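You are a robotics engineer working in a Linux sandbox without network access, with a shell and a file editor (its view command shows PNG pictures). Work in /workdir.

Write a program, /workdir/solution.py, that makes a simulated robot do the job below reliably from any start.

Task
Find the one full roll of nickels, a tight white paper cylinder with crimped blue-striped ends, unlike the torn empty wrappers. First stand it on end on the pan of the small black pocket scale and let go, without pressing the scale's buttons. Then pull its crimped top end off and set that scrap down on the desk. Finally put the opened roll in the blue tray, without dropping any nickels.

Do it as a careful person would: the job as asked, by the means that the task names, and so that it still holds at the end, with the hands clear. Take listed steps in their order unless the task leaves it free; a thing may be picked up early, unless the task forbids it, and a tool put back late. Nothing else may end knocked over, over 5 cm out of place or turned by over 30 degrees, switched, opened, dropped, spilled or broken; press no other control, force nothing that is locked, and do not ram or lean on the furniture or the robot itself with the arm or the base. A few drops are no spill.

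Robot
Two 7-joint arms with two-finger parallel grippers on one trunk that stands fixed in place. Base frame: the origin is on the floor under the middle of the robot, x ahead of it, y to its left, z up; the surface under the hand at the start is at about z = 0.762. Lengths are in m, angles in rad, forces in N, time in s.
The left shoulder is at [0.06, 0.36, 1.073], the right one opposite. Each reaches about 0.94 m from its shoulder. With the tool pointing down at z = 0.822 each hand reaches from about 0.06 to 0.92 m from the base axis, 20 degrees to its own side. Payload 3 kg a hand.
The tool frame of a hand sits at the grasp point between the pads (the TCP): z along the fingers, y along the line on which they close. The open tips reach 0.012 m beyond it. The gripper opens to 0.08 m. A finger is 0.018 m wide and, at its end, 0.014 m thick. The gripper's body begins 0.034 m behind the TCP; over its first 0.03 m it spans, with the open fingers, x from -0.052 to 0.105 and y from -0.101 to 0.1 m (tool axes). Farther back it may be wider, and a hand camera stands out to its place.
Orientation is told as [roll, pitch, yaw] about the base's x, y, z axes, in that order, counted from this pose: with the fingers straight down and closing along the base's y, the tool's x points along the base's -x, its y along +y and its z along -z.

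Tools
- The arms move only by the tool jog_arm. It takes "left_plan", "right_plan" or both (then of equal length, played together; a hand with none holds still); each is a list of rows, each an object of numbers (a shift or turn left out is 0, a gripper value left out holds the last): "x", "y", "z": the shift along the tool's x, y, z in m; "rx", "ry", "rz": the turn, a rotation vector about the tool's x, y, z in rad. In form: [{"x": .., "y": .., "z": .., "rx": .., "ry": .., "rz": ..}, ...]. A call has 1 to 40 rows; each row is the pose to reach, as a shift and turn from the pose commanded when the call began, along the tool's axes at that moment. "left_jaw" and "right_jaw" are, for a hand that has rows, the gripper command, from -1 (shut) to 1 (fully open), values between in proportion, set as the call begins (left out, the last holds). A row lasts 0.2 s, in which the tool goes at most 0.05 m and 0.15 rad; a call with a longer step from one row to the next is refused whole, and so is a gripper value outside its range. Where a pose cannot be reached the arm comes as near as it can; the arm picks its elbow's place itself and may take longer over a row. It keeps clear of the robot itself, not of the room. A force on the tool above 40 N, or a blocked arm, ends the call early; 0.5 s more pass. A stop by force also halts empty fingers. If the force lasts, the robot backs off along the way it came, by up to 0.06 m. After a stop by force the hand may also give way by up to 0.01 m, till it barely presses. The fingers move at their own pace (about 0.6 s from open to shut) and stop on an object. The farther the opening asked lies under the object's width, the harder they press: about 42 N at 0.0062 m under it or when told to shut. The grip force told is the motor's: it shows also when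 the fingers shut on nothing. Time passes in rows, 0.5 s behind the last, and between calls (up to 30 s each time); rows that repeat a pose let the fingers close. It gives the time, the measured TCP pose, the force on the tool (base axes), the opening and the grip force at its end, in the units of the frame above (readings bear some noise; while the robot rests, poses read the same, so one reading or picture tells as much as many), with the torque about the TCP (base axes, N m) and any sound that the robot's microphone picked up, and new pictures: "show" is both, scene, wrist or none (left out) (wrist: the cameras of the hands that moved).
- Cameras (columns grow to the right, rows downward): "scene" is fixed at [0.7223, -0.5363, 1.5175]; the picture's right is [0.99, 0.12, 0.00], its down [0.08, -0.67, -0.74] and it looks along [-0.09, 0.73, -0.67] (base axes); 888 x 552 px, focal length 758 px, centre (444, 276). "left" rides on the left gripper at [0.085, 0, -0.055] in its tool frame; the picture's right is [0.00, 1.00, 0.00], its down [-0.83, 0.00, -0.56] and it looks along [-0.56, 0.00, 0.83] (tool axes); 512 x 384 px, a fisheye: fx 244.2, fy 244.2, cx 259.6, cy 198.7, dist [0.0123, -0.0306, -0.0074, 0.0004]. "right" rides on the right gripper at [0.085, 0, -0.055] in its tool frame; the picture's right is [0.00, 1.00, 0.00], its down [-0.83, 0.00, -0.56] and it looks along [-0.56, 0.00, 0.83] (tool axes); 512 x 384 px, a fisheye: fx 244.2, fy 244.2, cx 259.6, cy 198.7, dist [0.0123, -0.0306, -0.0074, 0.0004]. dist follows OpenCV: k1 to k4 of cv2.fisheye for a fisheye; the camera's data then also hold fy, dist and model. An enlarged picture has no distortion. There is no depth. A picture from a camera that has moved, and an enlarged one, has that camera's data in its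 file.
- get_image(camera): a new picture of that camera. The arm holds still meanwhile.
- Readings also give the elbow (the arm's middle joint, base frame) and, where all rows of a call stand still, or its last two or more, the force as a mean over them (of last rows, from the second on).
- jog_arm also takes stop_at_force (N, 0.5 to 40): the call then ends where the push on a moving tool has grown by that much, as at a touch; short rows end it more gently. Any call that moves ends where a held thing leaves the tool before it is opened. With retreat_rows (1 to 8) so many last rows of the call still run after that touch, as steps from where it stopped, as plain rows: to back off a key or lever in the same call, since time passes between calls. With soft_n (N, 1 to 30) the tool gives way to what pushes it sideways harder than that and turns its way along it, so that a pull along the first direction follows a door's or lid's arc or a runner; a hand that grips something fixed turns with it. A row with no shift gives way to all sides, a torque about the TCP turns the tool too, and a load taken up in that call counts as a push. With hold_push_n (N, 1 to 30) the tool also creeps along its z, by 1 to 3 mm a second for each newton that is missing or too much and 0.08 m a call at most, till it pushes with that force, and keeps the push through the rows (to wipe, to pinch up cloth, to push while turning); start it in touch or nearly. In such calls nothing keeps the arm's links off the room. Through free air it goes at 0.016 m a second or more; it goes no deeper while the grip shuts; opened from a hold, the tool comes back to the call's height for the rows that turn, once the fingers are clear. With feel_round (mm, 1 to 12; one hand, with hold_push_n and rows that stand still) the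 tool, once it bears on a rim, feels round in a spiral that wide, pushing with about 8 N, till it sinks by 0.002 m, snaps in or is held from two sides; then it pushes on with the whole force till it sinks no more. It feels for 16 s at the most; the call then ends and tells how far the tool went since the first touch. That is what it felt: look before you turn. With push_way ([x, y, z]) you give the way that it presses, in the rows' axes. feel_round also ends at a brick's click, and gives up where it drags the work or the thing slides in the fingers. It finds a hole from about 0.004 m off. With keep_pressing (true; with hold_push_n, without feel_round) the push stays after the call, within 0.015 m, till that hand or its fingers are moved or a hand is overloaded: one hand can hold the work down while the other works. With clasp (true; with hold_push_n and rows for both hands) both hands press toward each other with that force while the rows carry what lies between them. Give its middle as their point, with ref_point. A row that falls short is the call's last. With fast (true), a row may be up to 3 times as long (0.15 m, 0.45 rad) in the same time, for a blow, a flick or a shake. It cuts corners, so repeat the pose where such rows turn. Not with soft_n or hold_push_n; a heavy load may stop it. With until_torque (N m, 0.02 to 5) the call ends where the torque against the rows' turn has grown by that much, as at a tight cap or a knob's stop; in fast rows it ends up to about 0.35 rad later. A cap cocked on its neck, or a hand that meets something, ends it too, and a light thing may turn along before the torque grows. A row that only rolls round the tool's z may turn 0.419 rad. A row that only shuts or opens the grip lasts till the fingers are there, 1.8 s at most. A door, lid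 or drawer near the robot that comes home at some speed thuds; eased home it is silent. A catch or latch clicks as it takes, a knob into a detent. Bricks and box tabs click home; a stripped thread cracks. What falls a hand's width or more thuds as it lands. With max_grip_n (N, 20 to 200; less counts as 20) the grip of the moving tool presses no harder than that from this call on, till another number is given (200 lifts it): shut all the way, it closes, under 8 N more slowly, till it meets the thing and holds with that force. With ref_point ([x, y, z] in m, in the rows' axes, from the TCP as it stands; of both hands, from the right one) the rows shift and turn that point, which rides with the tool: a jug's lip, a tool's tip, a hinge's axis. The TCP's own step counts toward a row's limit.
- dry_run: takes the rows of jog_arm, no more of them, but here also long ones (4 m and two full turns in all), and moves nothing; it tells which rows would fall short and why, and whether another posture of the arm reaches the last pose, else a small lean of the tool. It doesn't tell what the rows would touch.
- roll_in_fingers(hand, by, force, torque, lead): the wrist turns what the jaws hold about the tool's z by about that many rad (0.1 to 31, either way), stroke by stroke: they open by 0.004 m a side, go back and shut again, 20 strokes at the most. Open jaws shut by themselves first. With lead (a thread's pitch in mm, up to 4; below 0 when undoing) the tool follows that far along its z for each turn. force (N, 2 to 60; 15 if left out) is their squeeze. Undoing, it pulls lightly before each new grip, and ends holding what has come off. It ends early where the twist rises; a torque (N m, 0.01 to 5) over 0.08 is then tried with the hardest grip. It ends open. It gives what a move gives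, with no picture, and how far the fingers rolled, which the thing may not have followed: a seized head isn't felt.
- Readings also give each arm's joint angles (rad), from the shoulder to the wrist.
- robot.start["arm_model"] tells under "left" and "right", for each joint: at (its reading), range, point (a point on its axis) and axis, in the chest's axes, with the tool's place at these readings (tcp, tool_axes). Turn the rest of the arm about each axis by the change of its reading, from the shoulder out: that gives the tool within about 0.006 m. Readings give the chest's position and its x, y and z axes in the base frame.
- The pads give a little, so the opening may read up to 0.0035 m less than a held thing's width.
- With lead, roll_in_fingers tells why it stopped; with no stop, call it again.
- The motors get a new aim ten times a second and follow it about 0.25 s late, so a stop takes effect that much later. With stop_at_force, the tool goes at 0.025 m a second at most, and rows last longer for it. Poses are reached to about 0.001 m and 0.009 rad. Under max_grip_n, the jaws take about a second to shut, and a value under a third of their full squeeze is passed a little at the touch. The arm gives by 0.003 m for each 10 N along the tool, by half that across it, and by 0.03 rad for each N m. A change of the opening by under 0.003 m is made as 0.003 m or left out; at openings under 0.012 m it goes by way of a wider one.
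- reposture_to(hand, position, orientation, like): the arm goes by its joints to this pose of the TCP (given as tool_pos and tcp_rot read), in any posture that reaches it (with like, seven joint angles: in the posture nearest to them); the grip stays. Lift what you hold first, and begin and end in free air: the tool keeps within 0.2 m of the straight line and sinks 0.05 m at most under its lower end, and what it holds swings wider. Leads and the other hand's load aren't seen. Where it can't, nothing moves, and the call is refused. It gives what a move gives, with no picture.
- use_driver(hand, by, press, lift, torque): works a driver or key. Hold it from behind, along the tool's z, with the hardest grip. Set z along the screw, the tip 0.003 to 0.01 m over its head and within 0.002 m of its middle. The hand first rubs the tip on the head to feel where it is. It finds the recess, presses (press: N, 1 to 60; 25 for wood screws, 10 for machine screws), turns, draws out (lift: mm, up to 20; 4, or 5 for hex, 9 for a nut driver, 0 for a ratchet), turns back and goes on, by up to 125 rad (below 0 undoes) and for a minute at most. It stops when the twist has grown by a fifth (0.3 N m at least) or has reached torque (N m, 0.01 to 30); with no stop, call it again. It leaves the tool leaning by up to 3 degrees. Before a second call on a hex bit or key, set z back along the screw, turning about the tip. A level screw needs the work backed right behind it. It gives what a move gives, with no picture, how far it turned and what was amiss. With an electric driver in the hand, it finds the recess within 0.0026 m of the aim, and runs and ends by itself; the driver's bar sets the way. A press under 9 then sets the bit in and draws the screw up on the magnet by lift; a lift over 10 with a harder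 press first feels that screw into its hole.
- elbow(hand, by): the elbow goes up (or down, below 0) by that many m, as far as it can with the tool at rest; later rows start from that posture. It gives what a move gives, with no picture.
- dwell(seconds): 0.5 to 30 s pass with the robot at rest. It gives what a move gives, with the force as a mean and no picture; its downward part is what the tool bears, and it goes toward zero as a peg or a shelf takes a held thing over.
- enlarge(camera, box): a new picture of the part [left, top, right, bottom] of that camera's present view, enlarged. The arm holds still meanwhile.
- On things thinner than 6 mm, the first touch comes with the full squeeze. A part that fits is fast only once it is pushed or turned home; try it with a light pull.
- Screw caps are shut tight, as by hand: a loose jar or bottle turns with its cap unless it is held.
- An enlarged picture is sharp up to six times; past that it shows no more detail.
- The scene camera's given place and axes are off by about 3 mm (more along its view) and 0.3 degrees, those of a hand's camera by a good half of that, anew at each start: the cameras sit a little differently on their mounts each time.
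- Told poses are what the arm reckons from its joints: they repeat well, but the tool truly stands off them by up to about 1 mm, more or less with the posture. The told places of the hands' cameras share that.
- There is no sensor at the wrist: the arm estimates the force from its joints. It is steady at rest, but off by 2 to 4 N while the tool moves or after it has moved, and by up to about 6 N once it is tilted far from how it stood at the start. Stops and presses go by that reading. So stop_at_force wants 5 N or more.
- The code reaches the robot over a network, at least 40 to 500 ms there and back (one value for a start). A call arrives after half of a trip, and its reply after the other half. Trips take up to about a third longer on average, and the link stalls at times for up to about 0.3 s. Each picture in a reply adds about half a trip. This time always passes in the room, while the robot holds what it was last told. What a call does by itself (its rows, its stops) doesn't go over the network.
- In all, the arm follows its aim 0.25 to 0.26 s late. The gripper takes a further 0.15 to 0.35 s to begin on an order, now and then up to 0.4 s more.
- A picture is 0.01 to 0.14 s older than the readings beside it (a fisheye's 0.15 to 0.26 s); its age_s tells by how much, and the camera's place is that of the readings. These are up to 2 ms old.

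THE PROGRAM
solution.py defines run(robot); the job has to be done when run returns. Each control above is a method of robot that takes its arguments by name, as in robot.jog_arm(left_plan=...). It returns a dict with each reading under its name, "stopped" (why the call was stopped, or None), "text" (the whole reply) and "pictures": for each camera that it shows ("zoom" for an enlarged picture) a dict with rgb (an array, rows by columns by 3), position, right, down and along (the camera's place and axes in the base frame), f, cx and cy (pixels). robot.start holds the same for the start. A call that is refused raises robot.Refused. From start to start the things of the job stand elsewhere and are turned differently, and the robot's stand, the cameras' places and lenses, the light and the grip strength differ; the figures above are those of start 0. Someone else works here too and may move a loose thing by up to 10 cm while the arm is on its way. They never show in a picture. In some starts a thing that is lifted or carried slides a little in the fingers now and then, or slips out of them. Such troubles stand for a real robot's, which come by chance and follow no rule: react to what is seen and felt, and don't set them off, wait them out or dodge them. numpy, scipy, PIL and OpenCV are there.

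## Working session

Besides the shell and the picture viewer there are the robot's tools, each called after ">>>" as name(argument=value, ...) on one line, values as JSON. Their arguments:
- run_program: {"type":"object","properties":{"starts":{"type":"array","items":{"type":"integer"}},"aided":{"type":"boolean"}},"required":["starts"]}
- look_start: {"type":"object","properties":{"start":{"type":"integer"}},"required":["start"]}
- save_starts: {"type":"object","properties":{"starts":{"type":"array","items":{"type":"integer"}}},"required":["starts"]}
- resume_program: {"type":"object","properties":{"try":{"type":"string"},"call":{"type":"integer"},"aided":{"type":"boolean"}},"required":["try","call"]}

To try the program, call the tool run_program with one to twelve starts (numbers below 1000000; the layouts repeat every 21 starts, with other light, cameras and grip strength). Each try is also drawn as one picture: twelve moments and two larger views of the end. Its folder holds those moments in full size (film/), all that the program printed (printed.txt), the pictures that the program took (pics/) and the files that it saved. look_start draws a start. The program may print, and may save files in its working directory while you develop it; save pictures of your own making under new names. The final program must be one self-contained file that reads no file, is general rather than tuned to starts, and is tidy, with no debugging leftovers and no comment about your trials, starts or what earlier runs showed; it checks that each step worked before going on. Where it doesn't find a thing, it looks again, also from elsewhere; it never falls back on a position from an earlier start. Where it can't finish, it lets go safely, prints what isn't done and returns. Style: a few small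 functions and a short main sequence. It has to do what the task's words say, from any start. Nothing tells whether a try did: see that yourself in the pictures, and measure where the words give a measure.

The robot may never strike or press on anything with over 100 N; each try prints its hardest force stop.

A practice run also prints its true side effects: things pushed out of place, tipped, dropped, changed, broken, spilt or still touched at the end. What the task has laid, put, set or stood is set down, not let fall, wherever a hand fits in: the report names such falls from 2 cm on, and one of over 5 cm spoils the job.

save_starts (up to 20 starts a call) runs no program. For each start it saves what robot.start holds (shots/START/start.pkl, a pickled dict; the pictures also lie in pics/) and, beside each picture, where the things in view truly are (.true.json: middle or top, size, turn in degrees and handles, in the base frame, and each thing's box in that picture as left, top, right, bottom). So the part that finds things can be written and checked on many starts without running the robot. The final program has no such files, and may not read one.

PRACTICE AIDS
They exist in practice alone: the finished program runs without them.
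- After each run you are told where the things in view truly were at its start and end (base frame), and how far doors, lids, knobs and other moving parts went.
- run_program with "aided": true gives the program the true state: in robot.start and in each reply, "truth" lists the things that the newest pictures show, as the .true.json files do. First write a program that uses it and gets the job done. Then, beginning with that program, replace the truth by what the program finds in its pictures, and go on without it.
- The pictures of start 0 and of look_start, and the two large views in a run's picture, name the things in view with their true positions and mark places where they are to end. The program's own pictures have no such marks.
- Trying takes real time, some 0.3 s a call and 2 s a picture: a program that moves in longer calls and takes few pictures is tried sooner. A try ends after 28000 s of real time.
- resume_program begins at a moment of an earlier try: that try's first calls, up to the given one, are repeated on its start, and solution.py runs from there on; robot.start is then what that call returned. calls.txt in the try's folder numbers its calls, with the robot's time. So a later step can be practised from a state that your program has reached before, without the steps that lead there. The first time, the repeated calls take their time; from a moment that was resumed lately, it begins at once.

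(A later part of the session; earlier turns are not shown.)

```bash
cd /workdir && cat -n dev/main.py | sed -n 1,300p
```

```text
     1	"""Weigh a roll of nickels, pull its crimped end off and stand it in the blue tray.
     2	
     3	The right hand holds the roll upright throughout; the left hand looks on and pulls the end off.
     4	A roll is six numbers: its centre and the unit vector to its top. A place is (x, y, yaw).
     5	"""
     6	import cv2
     7	import numpy as np
     8	from scipy.spatial.transform import Rotation
     9	
    10	HANDS = ('left', 'right')
    11	LEFT, UP = np.array([0.0, 1.0, 0.0]), np.array([0.0, 0.0, 1.0])
    12	RIGHT_SHOULDER = np.array([0.06, -0.36])
    13	DESK, TRAY_FLOOR, TRAY_RIM, PAN = 0.762, 0.767, 0.790, 0.780
    14	RADIUS, LENGTH, BAND, STRIPES = 0.0114, 0.0794, 0.005, 18
    15	BUTTON = (-0.072, 0.028)  # the scale's green button, from the middle of its pan
    16	STANDPOINTS = {'left': ((0.50, 0.30, 72), (0.46, 0.16, 88), (0.58, 0.16, 72), (0.44, 0.34, 88)),
    17	               'right': ((0.50, -0.18, 72), (0.46, -0.10, 88), (0.62, -0.10, 72), (0.60, -0.32, 72))}
    18	TRIES = 5
    19	RANDOM = np.random.default_rng(0)
    20	
    21	
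    22	class Setback(Exception):
    23	    """A step did not work and may be tried again."""
    24	
    25	
    26	# ---------------------------------------------------------------- geometry
    27	
    28	def unit(v):
    29	    return v / np.maximum(np.linalg.norm(v, axis=-1, keepdims=True), 1e-9)
    30	
    31	
    32	def apart(a, b):
    33	    return np.linalg.norm(a[:2] - b[:2])
    34	
    35	
    36	def heading(azimuth):
    37	    return np.array([np.cos(np.radians(azimuth)), np.sin(np.radians(azimuth)), 0.0])
    38	
    39	
    40	def outward(point):
    41	    """Azimuth in degrees from the right shoulder to a point."""
    42	    x, y = point[:2] - RIGHT_SHOULDER
    43	    return np.degrees(np.arctan2(y, x))
    44	
    45	
    46	def pointing(azimuth, pitch):
    47	    """Tool axes for fingers that point `pitch` degrees below level, with the camera underneath."""
    48	    cos, sin = np.cos(np.radians(pitch)), np.sin(np.radians(pitch))
    49	    x, z = -sin * heading(azimuth) - cos * UP, cos * heading(azimuth) - sin * UP
    50	    return np.c_[x, np.cross(z, x), z]
    51	
    52	
    53	def foot_of(roll):
    54	    return roll[:3] - roll[3:] * LENGTH / 2
    55	
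    56	
    57	def lean_of(roll):
    58	    return np.degrees(np.arccos(np.clip(roll[5], -1, 1)))
    59	
    60	
    61	def grid(xs, ys, z):
    62	    return np.stack(np.broadcast_arrays(xs[:, None], ys, z), -1)
    63	
    64	
    65	def placed(places, points):
    66	    """Points given in a flat thing's own frame, for each of its places."""
    67	    points = np.asarray(points)
    68	    flat = places[:, :1] + 1j * places[:, 1:2] + np.exp(1j * places[:, 2:]) * (points[:, 0] + 1j * points[:, 1])
    69	    return np.stack(np.broadcast_arrays(flat.real, flat.imag, points[:, 2]), -1)
    70	
    71	
    72	def border(half_x, half_y, z):
    73	    return [(half_x * a, half_y * b, z)
    74	            for s in np.linspace(-0.8, 0.8, 6) for a, b in ((s, -1), (s, 1), (-1, s), (1, s))]
    75	
    76	
    77	# ---------------------------------------------------------------- the robot
    78	
    79	class Bot:
    80	    """The robot in base-frame terms, with what is known of the roll and the tray."""
    81	
    82	    def __init__(self, robot):
    83	        self.robot, self.reply = robot, robot.start
    84	        self.aim = {hand: self.pose(hand) for hand in HANDS}
    85	        self.views = {name: (picture, self.aim.get(name)) for name, picture in robot.start['pictures'].items()}
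    86	        self.heard = ''
    87	        self.grip = None  # the roll in the right tool's frame
    88	        self.standing = None  # the roll where it was last seen standing
    89	        self.tray = None
    90	
    91	    def pose(self, hand):
    92	        axes = Rotation.from_euler('xyz', self.reply[hand + '_tcp_rot']).as_matrix() @ np.diag([-1.0, 1.0, -1.0])
    93	        return np.array(self.reply[hand + '_tool_pos']), axes
    94	
    95	    def holds(self, hand):
    96	        return self.reply[hand + '_grip_force'] > 8 and 0.015 < self.reply[hand + '_finger_gap'] < 0.028
    97	
    98	    def move(self, hand, position, axes=None, step=0.035, pause=0, jaw=None, stop=None):
    99	        """Go straight to a pose, and tell whether the hand got there."""
   100	        origin, frame = self.aim[hand]
   101	        axes = frame if axes is None else axes
   102	        shift, turn = frame.T @ (position - origin), Rotation.from_matrix(frame.T @ axes).as_rotvec()
   103	        count = int(min(max(np.linalg.norm(shift) / step, np.linalg.norm(turn) / 0.09) + 1, 40 - pause))
   104	        rows = [dict(zip(('x', 'y', 'z', 'rx', 'ry', 'rz'), (np.r_[shift, turn] * min(k / count, 1)).tolist()))
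   105	                for k in range(1, count + pause + 1)]
   106	        options = {hand + '_plan': rows, hand + '_jaw': jaw, 'stop_at_force': stop}
   107	        self.reply = self.robot.jog_arm(**{key: value for key, value in options.items() if value is not None})
   108	        self.heard += ''.join(line for line in self.reply['text'].splitlines() if line.startswith('heard'))
   109	        arrived = not self.reply['stopped'] and np.linalg.norm(self.pose(hand)[0] - position) < 0.006
   110	        self.aim[hand] = (np.array(position, float), axes) if arrived else self.pose(hand)
   111	        return arrived
   112	
   113	    def shift(self, hand, by, **options):
   114	        return self.move(hand, self.aim[hand][0] + by, **options)
   115	
   116	    def jaws(self, hand, opening):
   117	        self.shift(hand, 0, jaw=opening, pause=5)
   118	
   119	    def look(self, camera):
   120	        return prepared(self.robot.get_image(camera=camera)['pictures'][camera])
   121	
   122	    def camera(self, name):
   123	        """A camera's data at the present pose, without taking a picture."""
   124	        picture, then = self.views[name]
   125	        if then is None:
   126	            return picture
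   127	        position, axes = self.pose(name)
   128	        turn = axes @ then[1].T
   129	        return dict(picture, position=position + turn @ (picture['position'] - then[0]),
   130	                    **{key: turn @ picture[key] for key in ('right', 'down', 'along')})
   131	
   132	    def zoom(self, name, point, radius):
   133	        """An enlarged picture of a ball round a point, or None if that is out of view."""
   134	        camera = self.camera(name)
   135	        size = np.array(camera['rgb'].shape[1::-1])
   136	        middle = np.ravel(pixels(camera, point[None]))
   137	        half = camera['f'] * np.arctan(radius / np.linalg.norm(point - camera['position']))
   138	        if (middle < 0).any() or (middle > size).any():
   139	            return None
   140	        box = np.r_[np.maximum(middle - half, 0), np.minimum(middle + half, size)].astype(int).tolist()
   141	        return prepared(self.robot.enlarge(camera=name, box=box)['pictures']['zoom'])
   142	
   143	    def held(self):
   144	        position, axes = self.pose('right')
   145	        return np.r_[position + axes @ self.grip[:3], axes @ self.grip[3:]]
   146	
   147	    def note_held(self, roll):
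   148	        """Remember how the roll sits in the right hand; the pads centre it sideways."""
   149	        position, axes = self.pose('right')
   150	        self.grip = np.r_[(roll[:3] - position) @ axes * [1, 0, 1], unit(roll[3:] @ axes * [1, 0, 1])]
   151	
   152	
   153	# ---------------------------------------------------------------- seeing
   154	
   155	def prepared(picture):
   156	    return dict(picture, log=np.log(cv2.GaussianBlur(np.float32(picture['rgb']), (0, 0), 0.7) + 10))
   157	
   158	
   159	def pixels(picture, points):
   160	    """Where points show in a picture; those behind the gripper's body or fingers fall far outside."""
   161	    axes = np.float32([picture['right'], picture['down'], picture['along']])
   162	    x, y, z = np.moveaxis(np.float32(points - picture['position']) @ axes.T, -1, 0)
   163	    if picture.get('model') == 'fisheye':
   164	        off_axis = np.maximum(np.hypot(x, y), 1e-9)
   165	        angle = np.minimum(np.arctan2(off_axis, z), 1.4)
   166	        scale = angle * np.polyval(np.float32([*picture['dist'][::-1], 1]), angle ** 2) / off_axis
   167	    else:
   168	        scale = 1 / np.maximum(z, 1e-4)
   169	    hidden = (y > 0.78 * z) | (y > 0.25 * z) & (y < 0.55 * z) & picture.get('between_fingers', False)
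   170	    scale = picture['f'] * np.where(hidden, 1e4, scale)
   171	    return np.float32(picture['cx'] + x * scale), np.float32(picture['cy'] + y * scale)
   172	
   173	
   174	def colours(picture, points):
   175	    """Logarithmic colours at a table of points, NaN where they are out of sight."""
   176	    return cv2.remap(picture['log'], *pixels(picture, points), cv2.INTER_LINEAR, borderValue=(np.nan,) * 3)
   177	
   178	
   179	def soft(contrast, scale):
   180	    return np.nan_to_num(np.tanh(contrast / scale))
   181	
   182	
   183	def blue(seen):
   184	    return np.clip(np.nan_to_num(seen[..., 2] - seen[..., 0] - 0.1) / 0.25, 0, 1)
   185	
   186	
   187	def green(seen):
   188	    return np.clip(np.nan_to_num(seen[..., 1] - np.maximum(seen[..., 0], seen[..., 2])) / 0.12, 0, 1)
   189	
   190	
   191	def climb(score, start, spread, rounds):
   192	    """Maximise score(guesses, tolerance) by the cross-entropy method, with a shrinking tolerance."""
   193	    mean, cover = start, np.diag(np.square(spread))
   194	    for k in range(rounds):
   195	        guesses = RANDOM.multivariate_normal(mean, cover, 400, method='eigh')
   196	        scores = score(guesses, 0.003 * 0.8 ** k)
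   197	        best = guesses[np.argsort(-scores)[:30]]
   198	        mean, cover = best.mean(0), 0.8 * np.cov(best.T) + 0.3 * cover
   199	    return mean, scores.max()
   200	
   201	
   202	def on_roll(picture, rolls, along, across, front):
   203	    """Colours at points along each roll's axis, across it and toward the camera."""
   204	    centres, axes = rolls[:, :3], unit(rolls[:, 3:])
   205	    side = unit(np.cross(axes, picture['position'] - centres))
   206	    local = np.stack(np.broadcast_arrays(along[:, None], across, front), -1)
   207	    points = centres[:, None] + local.reshape(-1, 3) @ np.stack([axes, side, np.cross(side, axes)], 1)
   208	    return colours(picture, points).reshape(len(rolls), *local.shape)
   209	
   210	
   211	def roll_outline(picture, rolls, margin):
   212	    """How sharply both long sides stand out, and how mottled the paper and the ground beside it are."""
   213	    across = np.array([-RADIUS - margin, RADIUS + margin, -RADIUS + margin, RADIUS - margin])
   214	    seen = on_roll(picture, rolls, np.linspace(-0.036, 0.036, 16), across, 0)
   215	    outside, inside = seen[:, :, :2], seen[:, :, 2:]
   216	    sharp = np.sqrt(soft(np.linalg.norm(outside - inside, axis=-1), 0.6).mean(1).prod(1))
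   217	    mottled = sum(np.linalg.norm(part.std((1, 2)), axis=-1) for part in (outside[:, :8], inside[:, 3:-3]))
   218	    return sharp, np.tanh(np.nan_to_num(mottled, nan=9) / 0.8)
   219	
   220	
   221	def roll_bands(picture, rolls, margin):
   222	    """How purely striped the foot and the top are, and how much darker than the paper between."""
   223	    turn = np.linspace(-2.5, 2.5, 20, endpoint=False) * 2 * np.pi / STRIPES
   224	    inset = np.array([BAND / 2, BAND - min(margin, 0.002), BAND + margin, 0.014])
   225	    along = np.r_[inset - LENGTH / 2, LENGTH / 2 - inset]
   226	    rings = on_roll(picture, rolls, along, RADIUS * np.sin(turn), RADIUS * np.cos(turn))[..., 0].reshape(-1, 2, 4, 20)
   227	    purity = np.nan_to_num(np.abs(rings @ np.exp(1j * STRIPES * turn)) / 10 / (np.sqrt(2) * rings.std(-1) + 0.05))
   228	    level = rings.mean(-1)
   229	    return purity[..., :3] @ [0.5, 0.5, -0.5], soft(level[..., 3] - level[..., 0], 0.3).mean(1)
   230	
   231	
   232	def fit_roll(picture, guess, ends, shift=0.006, lean=0.07):
   233	    """The roll near a guess, or None unless it shows its outline and so many striped ends."""
   234	    finest = 1.3 * np.linalg.norm(guess[:3] - picture['position']) / picture['f']
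   235	
   236	    def score(rolls, tolerance):
   237	        margin = max(tolerance, finest)
   238	        stripes, dark = roll_bands(picture, rolls, margin)
   239	        sharp = roll_outline(picture, rolls, margin)[0]
   240	        return sharp + np.maximum(stripes, 0.3).mean(1) + 0.5 * dark * (tolerance > 0.0015)
   241	
   242	    for widen in (1, 0.5, 2):
   243	        roll = climb(score, guess, np.repeat([shift * widen, lean], 3), 18)[0]
   244	        roll = np.r_[roll[:3], unit(roll[3:])]
   245	        stripes = roll_bands(picture, roll[None], finest)[0][0]
   246	        if stripes[:ends].min() > 0.42 and roll_outline(picture, roll[None], finest + 0.0003)[0][0] > 0.28:
   247	            return roll
   248	    return None
   249	
   250	
   251	def close_look(bot, camera, guess, ends=2, between_fingers=False, **freedom):
   252	    picture = bot.zoom(camera, guess[:3], 0.06)
   253	    return picture and fit_roll(dict(picture, between_fingers=between_fingers), guess, ends, **freedom)
   254	
   255	
   256	def spot_roll(bot, camera, ends):
   257	    """Search the desk for a plain standing cylinder, and prove it by its stripes in a close look."""
   258	    picture = bot.look(camera)
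   259	    centres = grid(np.arange(0.35, 1.0, 0.003), np.arange(-0.55, 0.55, 0.003), DESK + LENGTH / 2).reshape(-1, 3)
   260	    rolls = np.c_[centres, np.tile(UP, (len(centres), 1))]
   261	    scores = np.concatenate([np.subtract(*roll_outline(picture, part, 0.004)) for part in np.array_split(rolls, 20)])
   262	    for _ in range(4):
   263	        guess = rolls[scores.argmax()]
   264	        roll = close_look(bot, camera, guess, ends)
   265	        if roll is not None:
   266	            sight = roll[:3] - picture['position']
   267	            return np.r_[roll[:3] + sight * (guess[2] - roll[2]) / sight[2], roll[3:]]
   268	        scores[np.linalg.norm(centres - guess[:3], axis=1) < 0.025] = -np.inf
   269	    return None
   270	
   271	
   272	def tray_score(picture, places, tolerance):
   273	    inside, outside, floor = (blue(colours(picture, placed(places, border(0.063 + grow, 0.048 + grow, TRAY_RIM))))
   274	                              for grow in (-0.003 - tolerance, 0.003 + tolerance, -0.025))
   275	    return 0.8 * (inside * (1 - outside)).mean(1) + 0.2 * floor.mean(1)
   276	
   277	
   278	def scale_score(picture, places, tolerance):
   279	    """A green button, a bright display and a square pan that is brighter than the case round it."""
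   280	    def seen(points):
   281	        return colours(picture, placed(places, points))
   282	
   283	    button = green(seen([(BUTTON[0] + a, BUTTON[1] + b, 0.775) for a in (-0.003, 0.003) for b in (-0.004, 0.004)]))
   284	    display, before, behind = (seen([(a, b, 0.774) for b in (-0.015, 0, 0.015)])[..., 1] for a in (-0.054, -0.064, -0.044))
   285	    pan, case = (seen(border(half, half, PAN))[..., 1] for half in (0.032 - tolerance, 0.036))
   286	    marks = button, soft(display - np.maximum(before, behind), 0.3), soft(pan - case, 0.3)
   287	    return sum(mark.mean(1) for mark in marks) / 3
   288	
   289	
   290	def fit_flat(picture, score, colour, mark, least):
   291	    """The place of a flat thing that shows a colour at a mark of its own, or None."""
   292	    points = grid(np.arange(0.3, 1.0, 0.002), np.arange(-0.55, 0.55, 0.002), PAN)
   293	    spots = points[cv2.blur(colour(colours(picture, points)), (3, 3)) > 0.5]
   294	    if not len(spots):
   295	        return None
   296	    places = np.c_[RANDOM.choice(spots, 20000)[:, :2], RANDOM.uniform(-np.pi, np.pi, 20000)]
   297	    places[:, :2] = placed(places, [(-mark[0], -mark[1], 0)])[:, 0, :2]
   298	    start = places[score(picture, places, 0.004).argmax()]
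   299	    place, best = climb(lambda guesses, tolerance: score(picture, guesses, tolerance), start, [0.004, 0.004, 0.08], 8)
   300	    return place if best > least else None
```

```bash
cd /workdir && cat -n dev/main.py | sed -n 300,700p; cat dev/tail.py; ls
```

```text
   300	    return place if best > least else None
   301	
   302	
   303	def spot_tray(bot, camera):
   304	    return fit_flat(bot.look(camera), tray_score, blue, (0, 0), 0.6)
   305	
   306	
   307	def spot_scale(bot, camera):
   308	    return fit_flat(bot.look(camera), scale_score, green, BUTTON, 0.7)
   309	
   310	
   311	def spot_bare_desk(bot, camera):
   312	    """A point of bare wood to the left of the held roll, with room for the hand behind it."""
   313	    roll = bot.held()
   314	    points = grid(np.arange(0.36, 0.74, 0.004), np.arange(-0.3, 0.56, 0.004), DESK)
   315	    seen = colours(bot.look(camera), points)
   316	    edges = cv2.morphologyEx(seen, cv2.MORPH_GRADIENT, np.ones((3, 3))).max(-1)
   317	    covered = (seen[..., 0] - seen[..., 1] > 0.8) | (blue(seen) > 0.5) | np.isnan(seen[..., 0])
   318	    clutter = np.uint8(covered | (edges > 0.45))
   319	    free = cv2.dilate(clutter, np.ones((48, 21)).T, anchor=(12, 10)) == 0
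   320	    free &= (points[..., 1] > roll[1] + 0.13) & (points[..., 1] < 0.36) & (np.abs(points[..., 0] - 0.55) < 0.12)
   321	    if not free.any():
   322	        return None
   323	    return points[free][np.linalg.norm(points[free] - [0.5, 0.2, DESK], axis=1).argmin()]
   324	
   325	
   326	def find(bot, hand, spot, what):
   327	    """Look for a thing from one standpoint after another."""
   328	    for x, y, pitch in STANDPOINTS[hand]:
   329	        bot.move(hand, np.array([x, y, 1.04]), pointing(0, pitch))
   330	        for camera in (hand, 'scene'):
   331	            found = spot(bot, camera)
   332	            if found is not None:
   333	                return found
   334	    raise Setback(f'the {what} was not found')
   335	
   336	
   337	# ---------------------------------------------------------------- handling
   338	
   339	def release(bot, hand):
   340	    """Open the fingers and draw them back along their length."""
   341	    bot.jaws(hand, 0.4)
   342	    bot.shift(hand, -0.06 * bot.aim[hand][1][:, 2], step=0.012)
   343	
   344	
   345	def touch_down(bot, hand, position, axes):
   346	    """Lower the load gently until it meets something near the given pose; tell whether it did."""
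   347	    bot.move(hand, position + 0.007 * UP, axes, step=0.008)
   348	    for _ in range(3):
   349	        bot.move(hand, position - 0.010 * UP, axes, step=0.001, stop=5)
   350	        if bot.reply['stopped'] and bot.pose(hand)[0][2] < position[2] + 0.004:
   351	            break
   352	    return bool(bot.reply['stopped']) and bot.holds(hand)
   353	
   354	
   355	def reach_round(bot, roll, pitch, height, ends):
   356	    """Bring the open fingers round the standing roll, looking at it anew on the way."""
   357	    azimuth = outward(roll)
   358	    axes = pointing(azimuth, pitch)
   359	    for back in (0.13, 0.06, 0):
   360	        grip = foot_of(roll) + height * roll[3:] - 0.006 * heading(azimuth)
   361	        if not bot.move('right', grip - back * axes[:, 2], axes, step=0.035 if back else 0.015, jaw=0.5):
   362	            raise Setback('the roll is out of reach')
   363	        seen = close_look(bot, 'right', roll, ends if back else 1)
   364	        if seen is None or (not back and apart(seen, roll) > 0.008):
   365	            raise Setback('the roll is no longer where it was')
   366	        if back:
   367	            roll = seen if lean_of(seen) > 2.5 else np.r_[seen[:3], UP]
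   368	    return roll
   369	
   370	
   371	def hold_roll(bot, pitch, height, ends=2):
   372	    """Have the roll in the right hand, gripped so high above its foot."""
   373	    if bot.holds('right'):
   374	        return
   375	    roll, bot.standing = bot.standing, None
   376	    if roll is None:
   377	        roll = find(bot, 'right', lambda bot, camera: spot_roll(bot, camera, ends), 'roll')
   378	    roll = reach_round(bot, roll, pitch, height, ends)
   379	    bot.jaws('right', -1)
   380	    bot.note_held(roll)
   381	    bot.shift('right', 0.035 * UP, step=0.012)
   382	    check_grip(bot)
   383	
   384	
   385	def check_grip(bot):
   386	    """Make sure that the roll is still held, and take note if it has slid in the fingers."""
   387	    roll = bot.held()
   388	    seen = close_look(bot, 'right', roll, 1, between_fingers=True, lean=0.1) if bot.holds('right') else None
   389	    if seen is None:
   390	        raise Setback('the roll is not in the fingers')
   391	    turned = np.linalg.norm(seen[3:] - roll[3:]) > 0.12
   392	    if turned or abs(foot_of(seen)[2] - foot_of(roll)[2]) > 0.002:
   393	        axis = seen[3:] if turned else roll[3:]
   394	        bot.note_held(np.r_[foot_of(seen) + axis * LENGTH / 2, axis])
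   395	
   396	
   397	def upright_pose(bot, place, level, azimuth):
   398	    """The right hand's pose that has the held roll upright with its foot at a place and level."""
   399	    pitch = np.degrees(np.arctan2(-bot.grip[5], -bot.grip[3]))
   400	    axes = pointing(azimuth, np.clip(pitch, 40, 65))
   401	    return np.r_[place[:2], level] - axes @ foot_of(bot.grip), axes
   402	
   403	
   404	def hover(bot, place, level, azimuth, look_again):
   405	    """Carry the roll over a place, until a fresh look agrees that the place is still there."""
   406	    for _ in range(TRIES):
   407	        arrived = bot.move('right', *upright_pose(bot, place, level, azimuth(place)), step=0.018)
   408	        check_grip(bot)
   409	        if not arrived:
   410	            raise Setback('the way is blocked or out of reach')
   411	        aimed, place = place, look_again(bot)
   412	        if apart(place, aimed) < 0.015:
   413	            return place
   414	    raise Setback('the place keeps changing')
   415	
   416	
   417	def scale_again(bot):
   418	    place = spot_scale(bot, 'right')
   419	    return find(bot, 'left', spot_scale, 'scale') if place is None else place
   420	
   421	
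   422	def tray_again(bot):
   423	    bot.move('left', foot_of(bot.held()) + 0.14 * LEFT + 0.17 * UP, pointing(-90, 60))
   424	    bot.tray = spot_tray(bot, 'left')
   425	    if bot.tray is None:
   426	        bot.tray = find(bot, 'left', spot_tray, 'tray')
   427	    return bot.tray
   428	
   429	
   430	def hover_over_tray(bot):
   431	    if bot.tray is None:
   432	        bot.tray = find(bot, 'left', spot_tray, 'tray')
   433	    return hover(bot, bot.tray, TRAY_RIM + 0.012, lambda place: 90, tray_again)
   434	
   435	
   436	def stand_down(bot, place, level, azimuth, ends):
   437	    """Stand the held roll at a place, let go of it, and see that it stays upright there."""
   438	    if not touch_down(bot, 'right', *upright_pose(bot, place, level, azimuth)):
   439	        bot.shift('right', 0.04 * UP, step=0.012)
   440	        raise Setback('the roll met no ground')
   441	    roll = bot.held()
   442	    release(bot, 'right')
   443	    roll = close_look(bot, 'right', roll, ends)
   444	    if roll is None or lean_of(roll) > 10:
   445	        raise Setback('the roll did not stay standing')
   446	    bot.standing = roll
   447	    return roll
   448	
   449	
   450	def pinch_top(bot):
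   451	    """Shut the left fingers on the roll's crimped top, as both hands' cameras place it."""
   452	    axes = pointing(-90, 43)
   453	    bot.move('left', foot_of(bot.held()) + 0.07 * LEFT + 0.11 * UP, axes, jaw=0.2)
   454	    by_left = close_look(bot, 'left', bot.held())
   455	    by_right = None if by_left is None else close_look(bot, 'right', by_left, 1, between_fingers=True, lean=0)
   456	    if by_right is None:
   457	        raise Setback('the top of the roll cannot be made out')
   458	    bot.note_held((by_left + by_right) / 2)
   459	    roll = bot.held()
   460	    if lean_of(roll) > 5 or not 0.040 < bot.pose('right')[0][2] - foot_of(roll)[2] < 0.054:
   461	        return False
   462	    pinch = roll[:3] + (LENGTH / 2 + 0.001) * roll[3:] + 0.006 * LEFT
   463	    bot.move('left', pinch + 0.03 * LEFT, step=0.015)
   464	    if bot.move('left', pinch, step=0.005, stop=8):
   465	        bot.jaws('left', -1)
   466	    return True
   467	
   468	
   469	def step_back(bot):
   470	    """Take empty hands clear of the things on the desk."""
   471	    for hand in HANDS:
   472	        if not bot.holds(hand) and bot.aim[hand][0][2] < 0.9:
   473	            release(bot, hand)
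   474	            bot.shift(hand, 0.06 * UP)
   475	
   476	
   477	# ---------------------------------------------------------------- the job
   478	
   479	def stand_on_scale(bot):
   480	    pan = find(bot, 'left', spot_scale, 'scale')
   481	    if not bot.holds('right'):
   482	        bot.tray = find(bot, 'right', spot_tray, 'tray')
   483	    hold_roll(bot, pitch=50, height=0.053)
   484	    pan = hover(bot, pan, PAN + 0.03, outward, scale_again)
   485	    roll = stand_down(bot, pan, PAN - 0.002, outward(pan), ends=2)
   486	    if apart(roll, scale_again(bot)) > 0.02:
   487	        raise Setback('the roll is not on the pan')
   488	
   489	
   490	def pull_end_off(bot):
   491	    hold_roll(bot, pitch=43, height=0.046)
   492	    hover_over_tray(bot)
   493	    if not pinch_top(bot):
   494	        stand_on_scale(bot)
   495	        raise Setback('the roll needs a fresh grip')
   496	    pinch, bot.heard = bot.aim['left'][0], ''
   497	    if bot.holds('left'):
   498	        bot.shift('left', 0.021 * bot.held()[3:], step=0.001, stop=22)
   499	    if 'pop' not in bot.heard:
   500	        if bot.holds('left'):
   501	            bot.move('left', pinch, step=0.005, stop=8)
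   502	        release(bot, 'left')
   503	        raise Setback('the end did not come off')
   504	    bot.shift('left', -0.05 * bot.aim['left'][1][:, 2], step=0.008)
   505	
   506	
   507	def set_scrap_down(bot):
   508	    spot = find(bot, 'left', spot_bare_desk, 'bare desk')
   509	    axes = pointing(-90, 60)
   510	    bot.move('left', spot + 0.12 * UP, axes)
   511	    bot.move('left', spot + 0.04 * UP, axes, step=0.02)
   512	    if not touch_down(bot, 'left', spot + 0.018 * UP, axes):
   513	        raise Setback('the scrap did not reach the desk')
   514	    release(bot, 'left')
   515	
   516	
   517	def stand_in_tray(bot):
   518	    hold_roll(bot, pitch=43, height=0.046, ends=1)
   519	    tray = hover_over_tray(bot)
   520	    roll = stand_down(bot, tray, TRAY_FLOOR, 90, ends=1)
   521	    bot.shift('right', 0.1 * UP, step=0.02)
   522	    if apart(roll, tray_again(bot)) > 0.03:
   523	        raise Setback('the roll is not in the tray')
   524	
   525	
   526	def attempt(bot, step):
   527	    """Try a step a few times; return None once it has worked, else the last reason why not."""
   528	    for _ in range(TRIES):
   529	        try:
   530	            return step(bot)
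   531	        except (Setback, bot.robot.Refused) as setback:
   532	            reason = str(setback)
   533	            step_back(bot)
   534	    return reason
   535	
   536	
   537	def let_go(bot):
   538	    """Lower whatever is still held until it rests, and leave it there."""
   539	    for hand in HANDS:
   540	        if bot.holds(hand):
   541	            bot.move(hand, np.r_[bot.aim[hand][0][:2], DESK], step=0.005, stop=6)
   542	            release(bot, hand)
   543	
   544	
   545	def run(robot):
   546	    bot = Bot(robot)
   547	    steps = [stand_on_scale, pull_end_off, set_scrap_down, stand_in_tray]
   548	    for done, step in enumerate(steps):
   549	        reason = attempt(bot, step)
   550	        if reason:
   551	            let_go(bot)
   552	            print('Not done:', ', '.join(rest.__name__.replace('_', ' ') for rest in steps[done:]), '-', reason)
   553	            return
   554	    print('Done, but something was heard to fall.' if 'thud' in bot.heard else 'Done.')


# ---- dev logging
import pickle as _pk, sys as _sys, traceback as _tb, inspect as _ins
np.set_printoptions(precision=4, suppress=True, linewidth=220)
_LOG = []
_OUT = None
def _p(*a): print(*a, file=_OUT)
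class _Proxy:
    def __init__(s, r):
        s._r = r; s.start = r.start; s.Refused = r.Refused; s.last = r.start; s.n = 0; s.T = {}
        s._log('start', r.start)
    def _log(s, tag, r):
        for cam, p in r['pictures'].items():
            q = dict(p); q['rgb'] = cv2.imencode('.png', p['rgb'])[1]
            ps = {h: (np.array(s.last[h+'_tool_pos']), Rotation.from_euler('xyz', s.last[h+'_tcp_rot']).as_matrix() @ np.diag([-1., 1, -1])) for h in HANDS}
            _LOG.append(dict(tag=tag, cam=cam, pic=q, truth=r.get('truth'), n=s.n, **ps))
        T = {t['name']: t for t in r.get('truth') or []}; s.T.update(T)
        return [(n[:7], T[n].get('centre') or T[n].get('top'), T[n].get('tilt')) for n in ('nickel roll', 'crimped wrapper end', 'coin tray', 'scale pan') if n in T]
    def __getattr__(s, name):
        def call(**k):
            st = [f.function for f in _ins.stack(0) if f.function not in ('call', 'move', 'shift', 'look', 'zoom', 'attempt', 'run', '_run', '<lambda>', 'close_look')]
            st = st[:st.index('<module>')] if '<module>' in st else st
            st = [f for f in st if f in globals() or f == 'jaws']
            tag = '.'.join(st[::-1])
            r = getattr(s._r, name)(**k); s.n += 1
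            if name == 'jog_arm':
                s.last = r; h = 'left' if 'left_plan' in k else 'right'
                _p(s.n, r['time'], tag, h, r[h+'_tool_pos'], 'gap', r[h+'_finger_gap'], r[h+'_grip_force'], 'F', r['left_wrist_force'], r['right_wrist_force'], r['stopped'] or '', [l for l in r['text'].split('\n') if l.startswith('heard')] or '')
            elif 'pictures' in r:
                _p(s.n, '   pic', tag, k.get('camera'), s._log(tag + ':' + k.get('camera', ''), r))
            return r
        return call
def _wrap(name):
    f = globals()[name]
    def g(*a, **k):
        r = f(*a, **k); _p('      ->', name, r); return r
    globals()[name] = g
for _n in ('fit_roll', 'fit_flat', 'spot_bare_desk'): _wrap(_n)
def _sb(self, *a):
    Exception.__init__(self, *a); _p('SETBACK', *a); print('setback', *a)
Setback.__init__ = _sb
_run = run
def run(robot):
    global _OUT
    _OUT = open('out.txt', 'w', buffering=1)
    try: _run(_Proxy(robot))
    finally: _pk.dump(_LOG, open('log.pkl', 'wb'))
dev
pics
runs
shots
solution.py
start0
```

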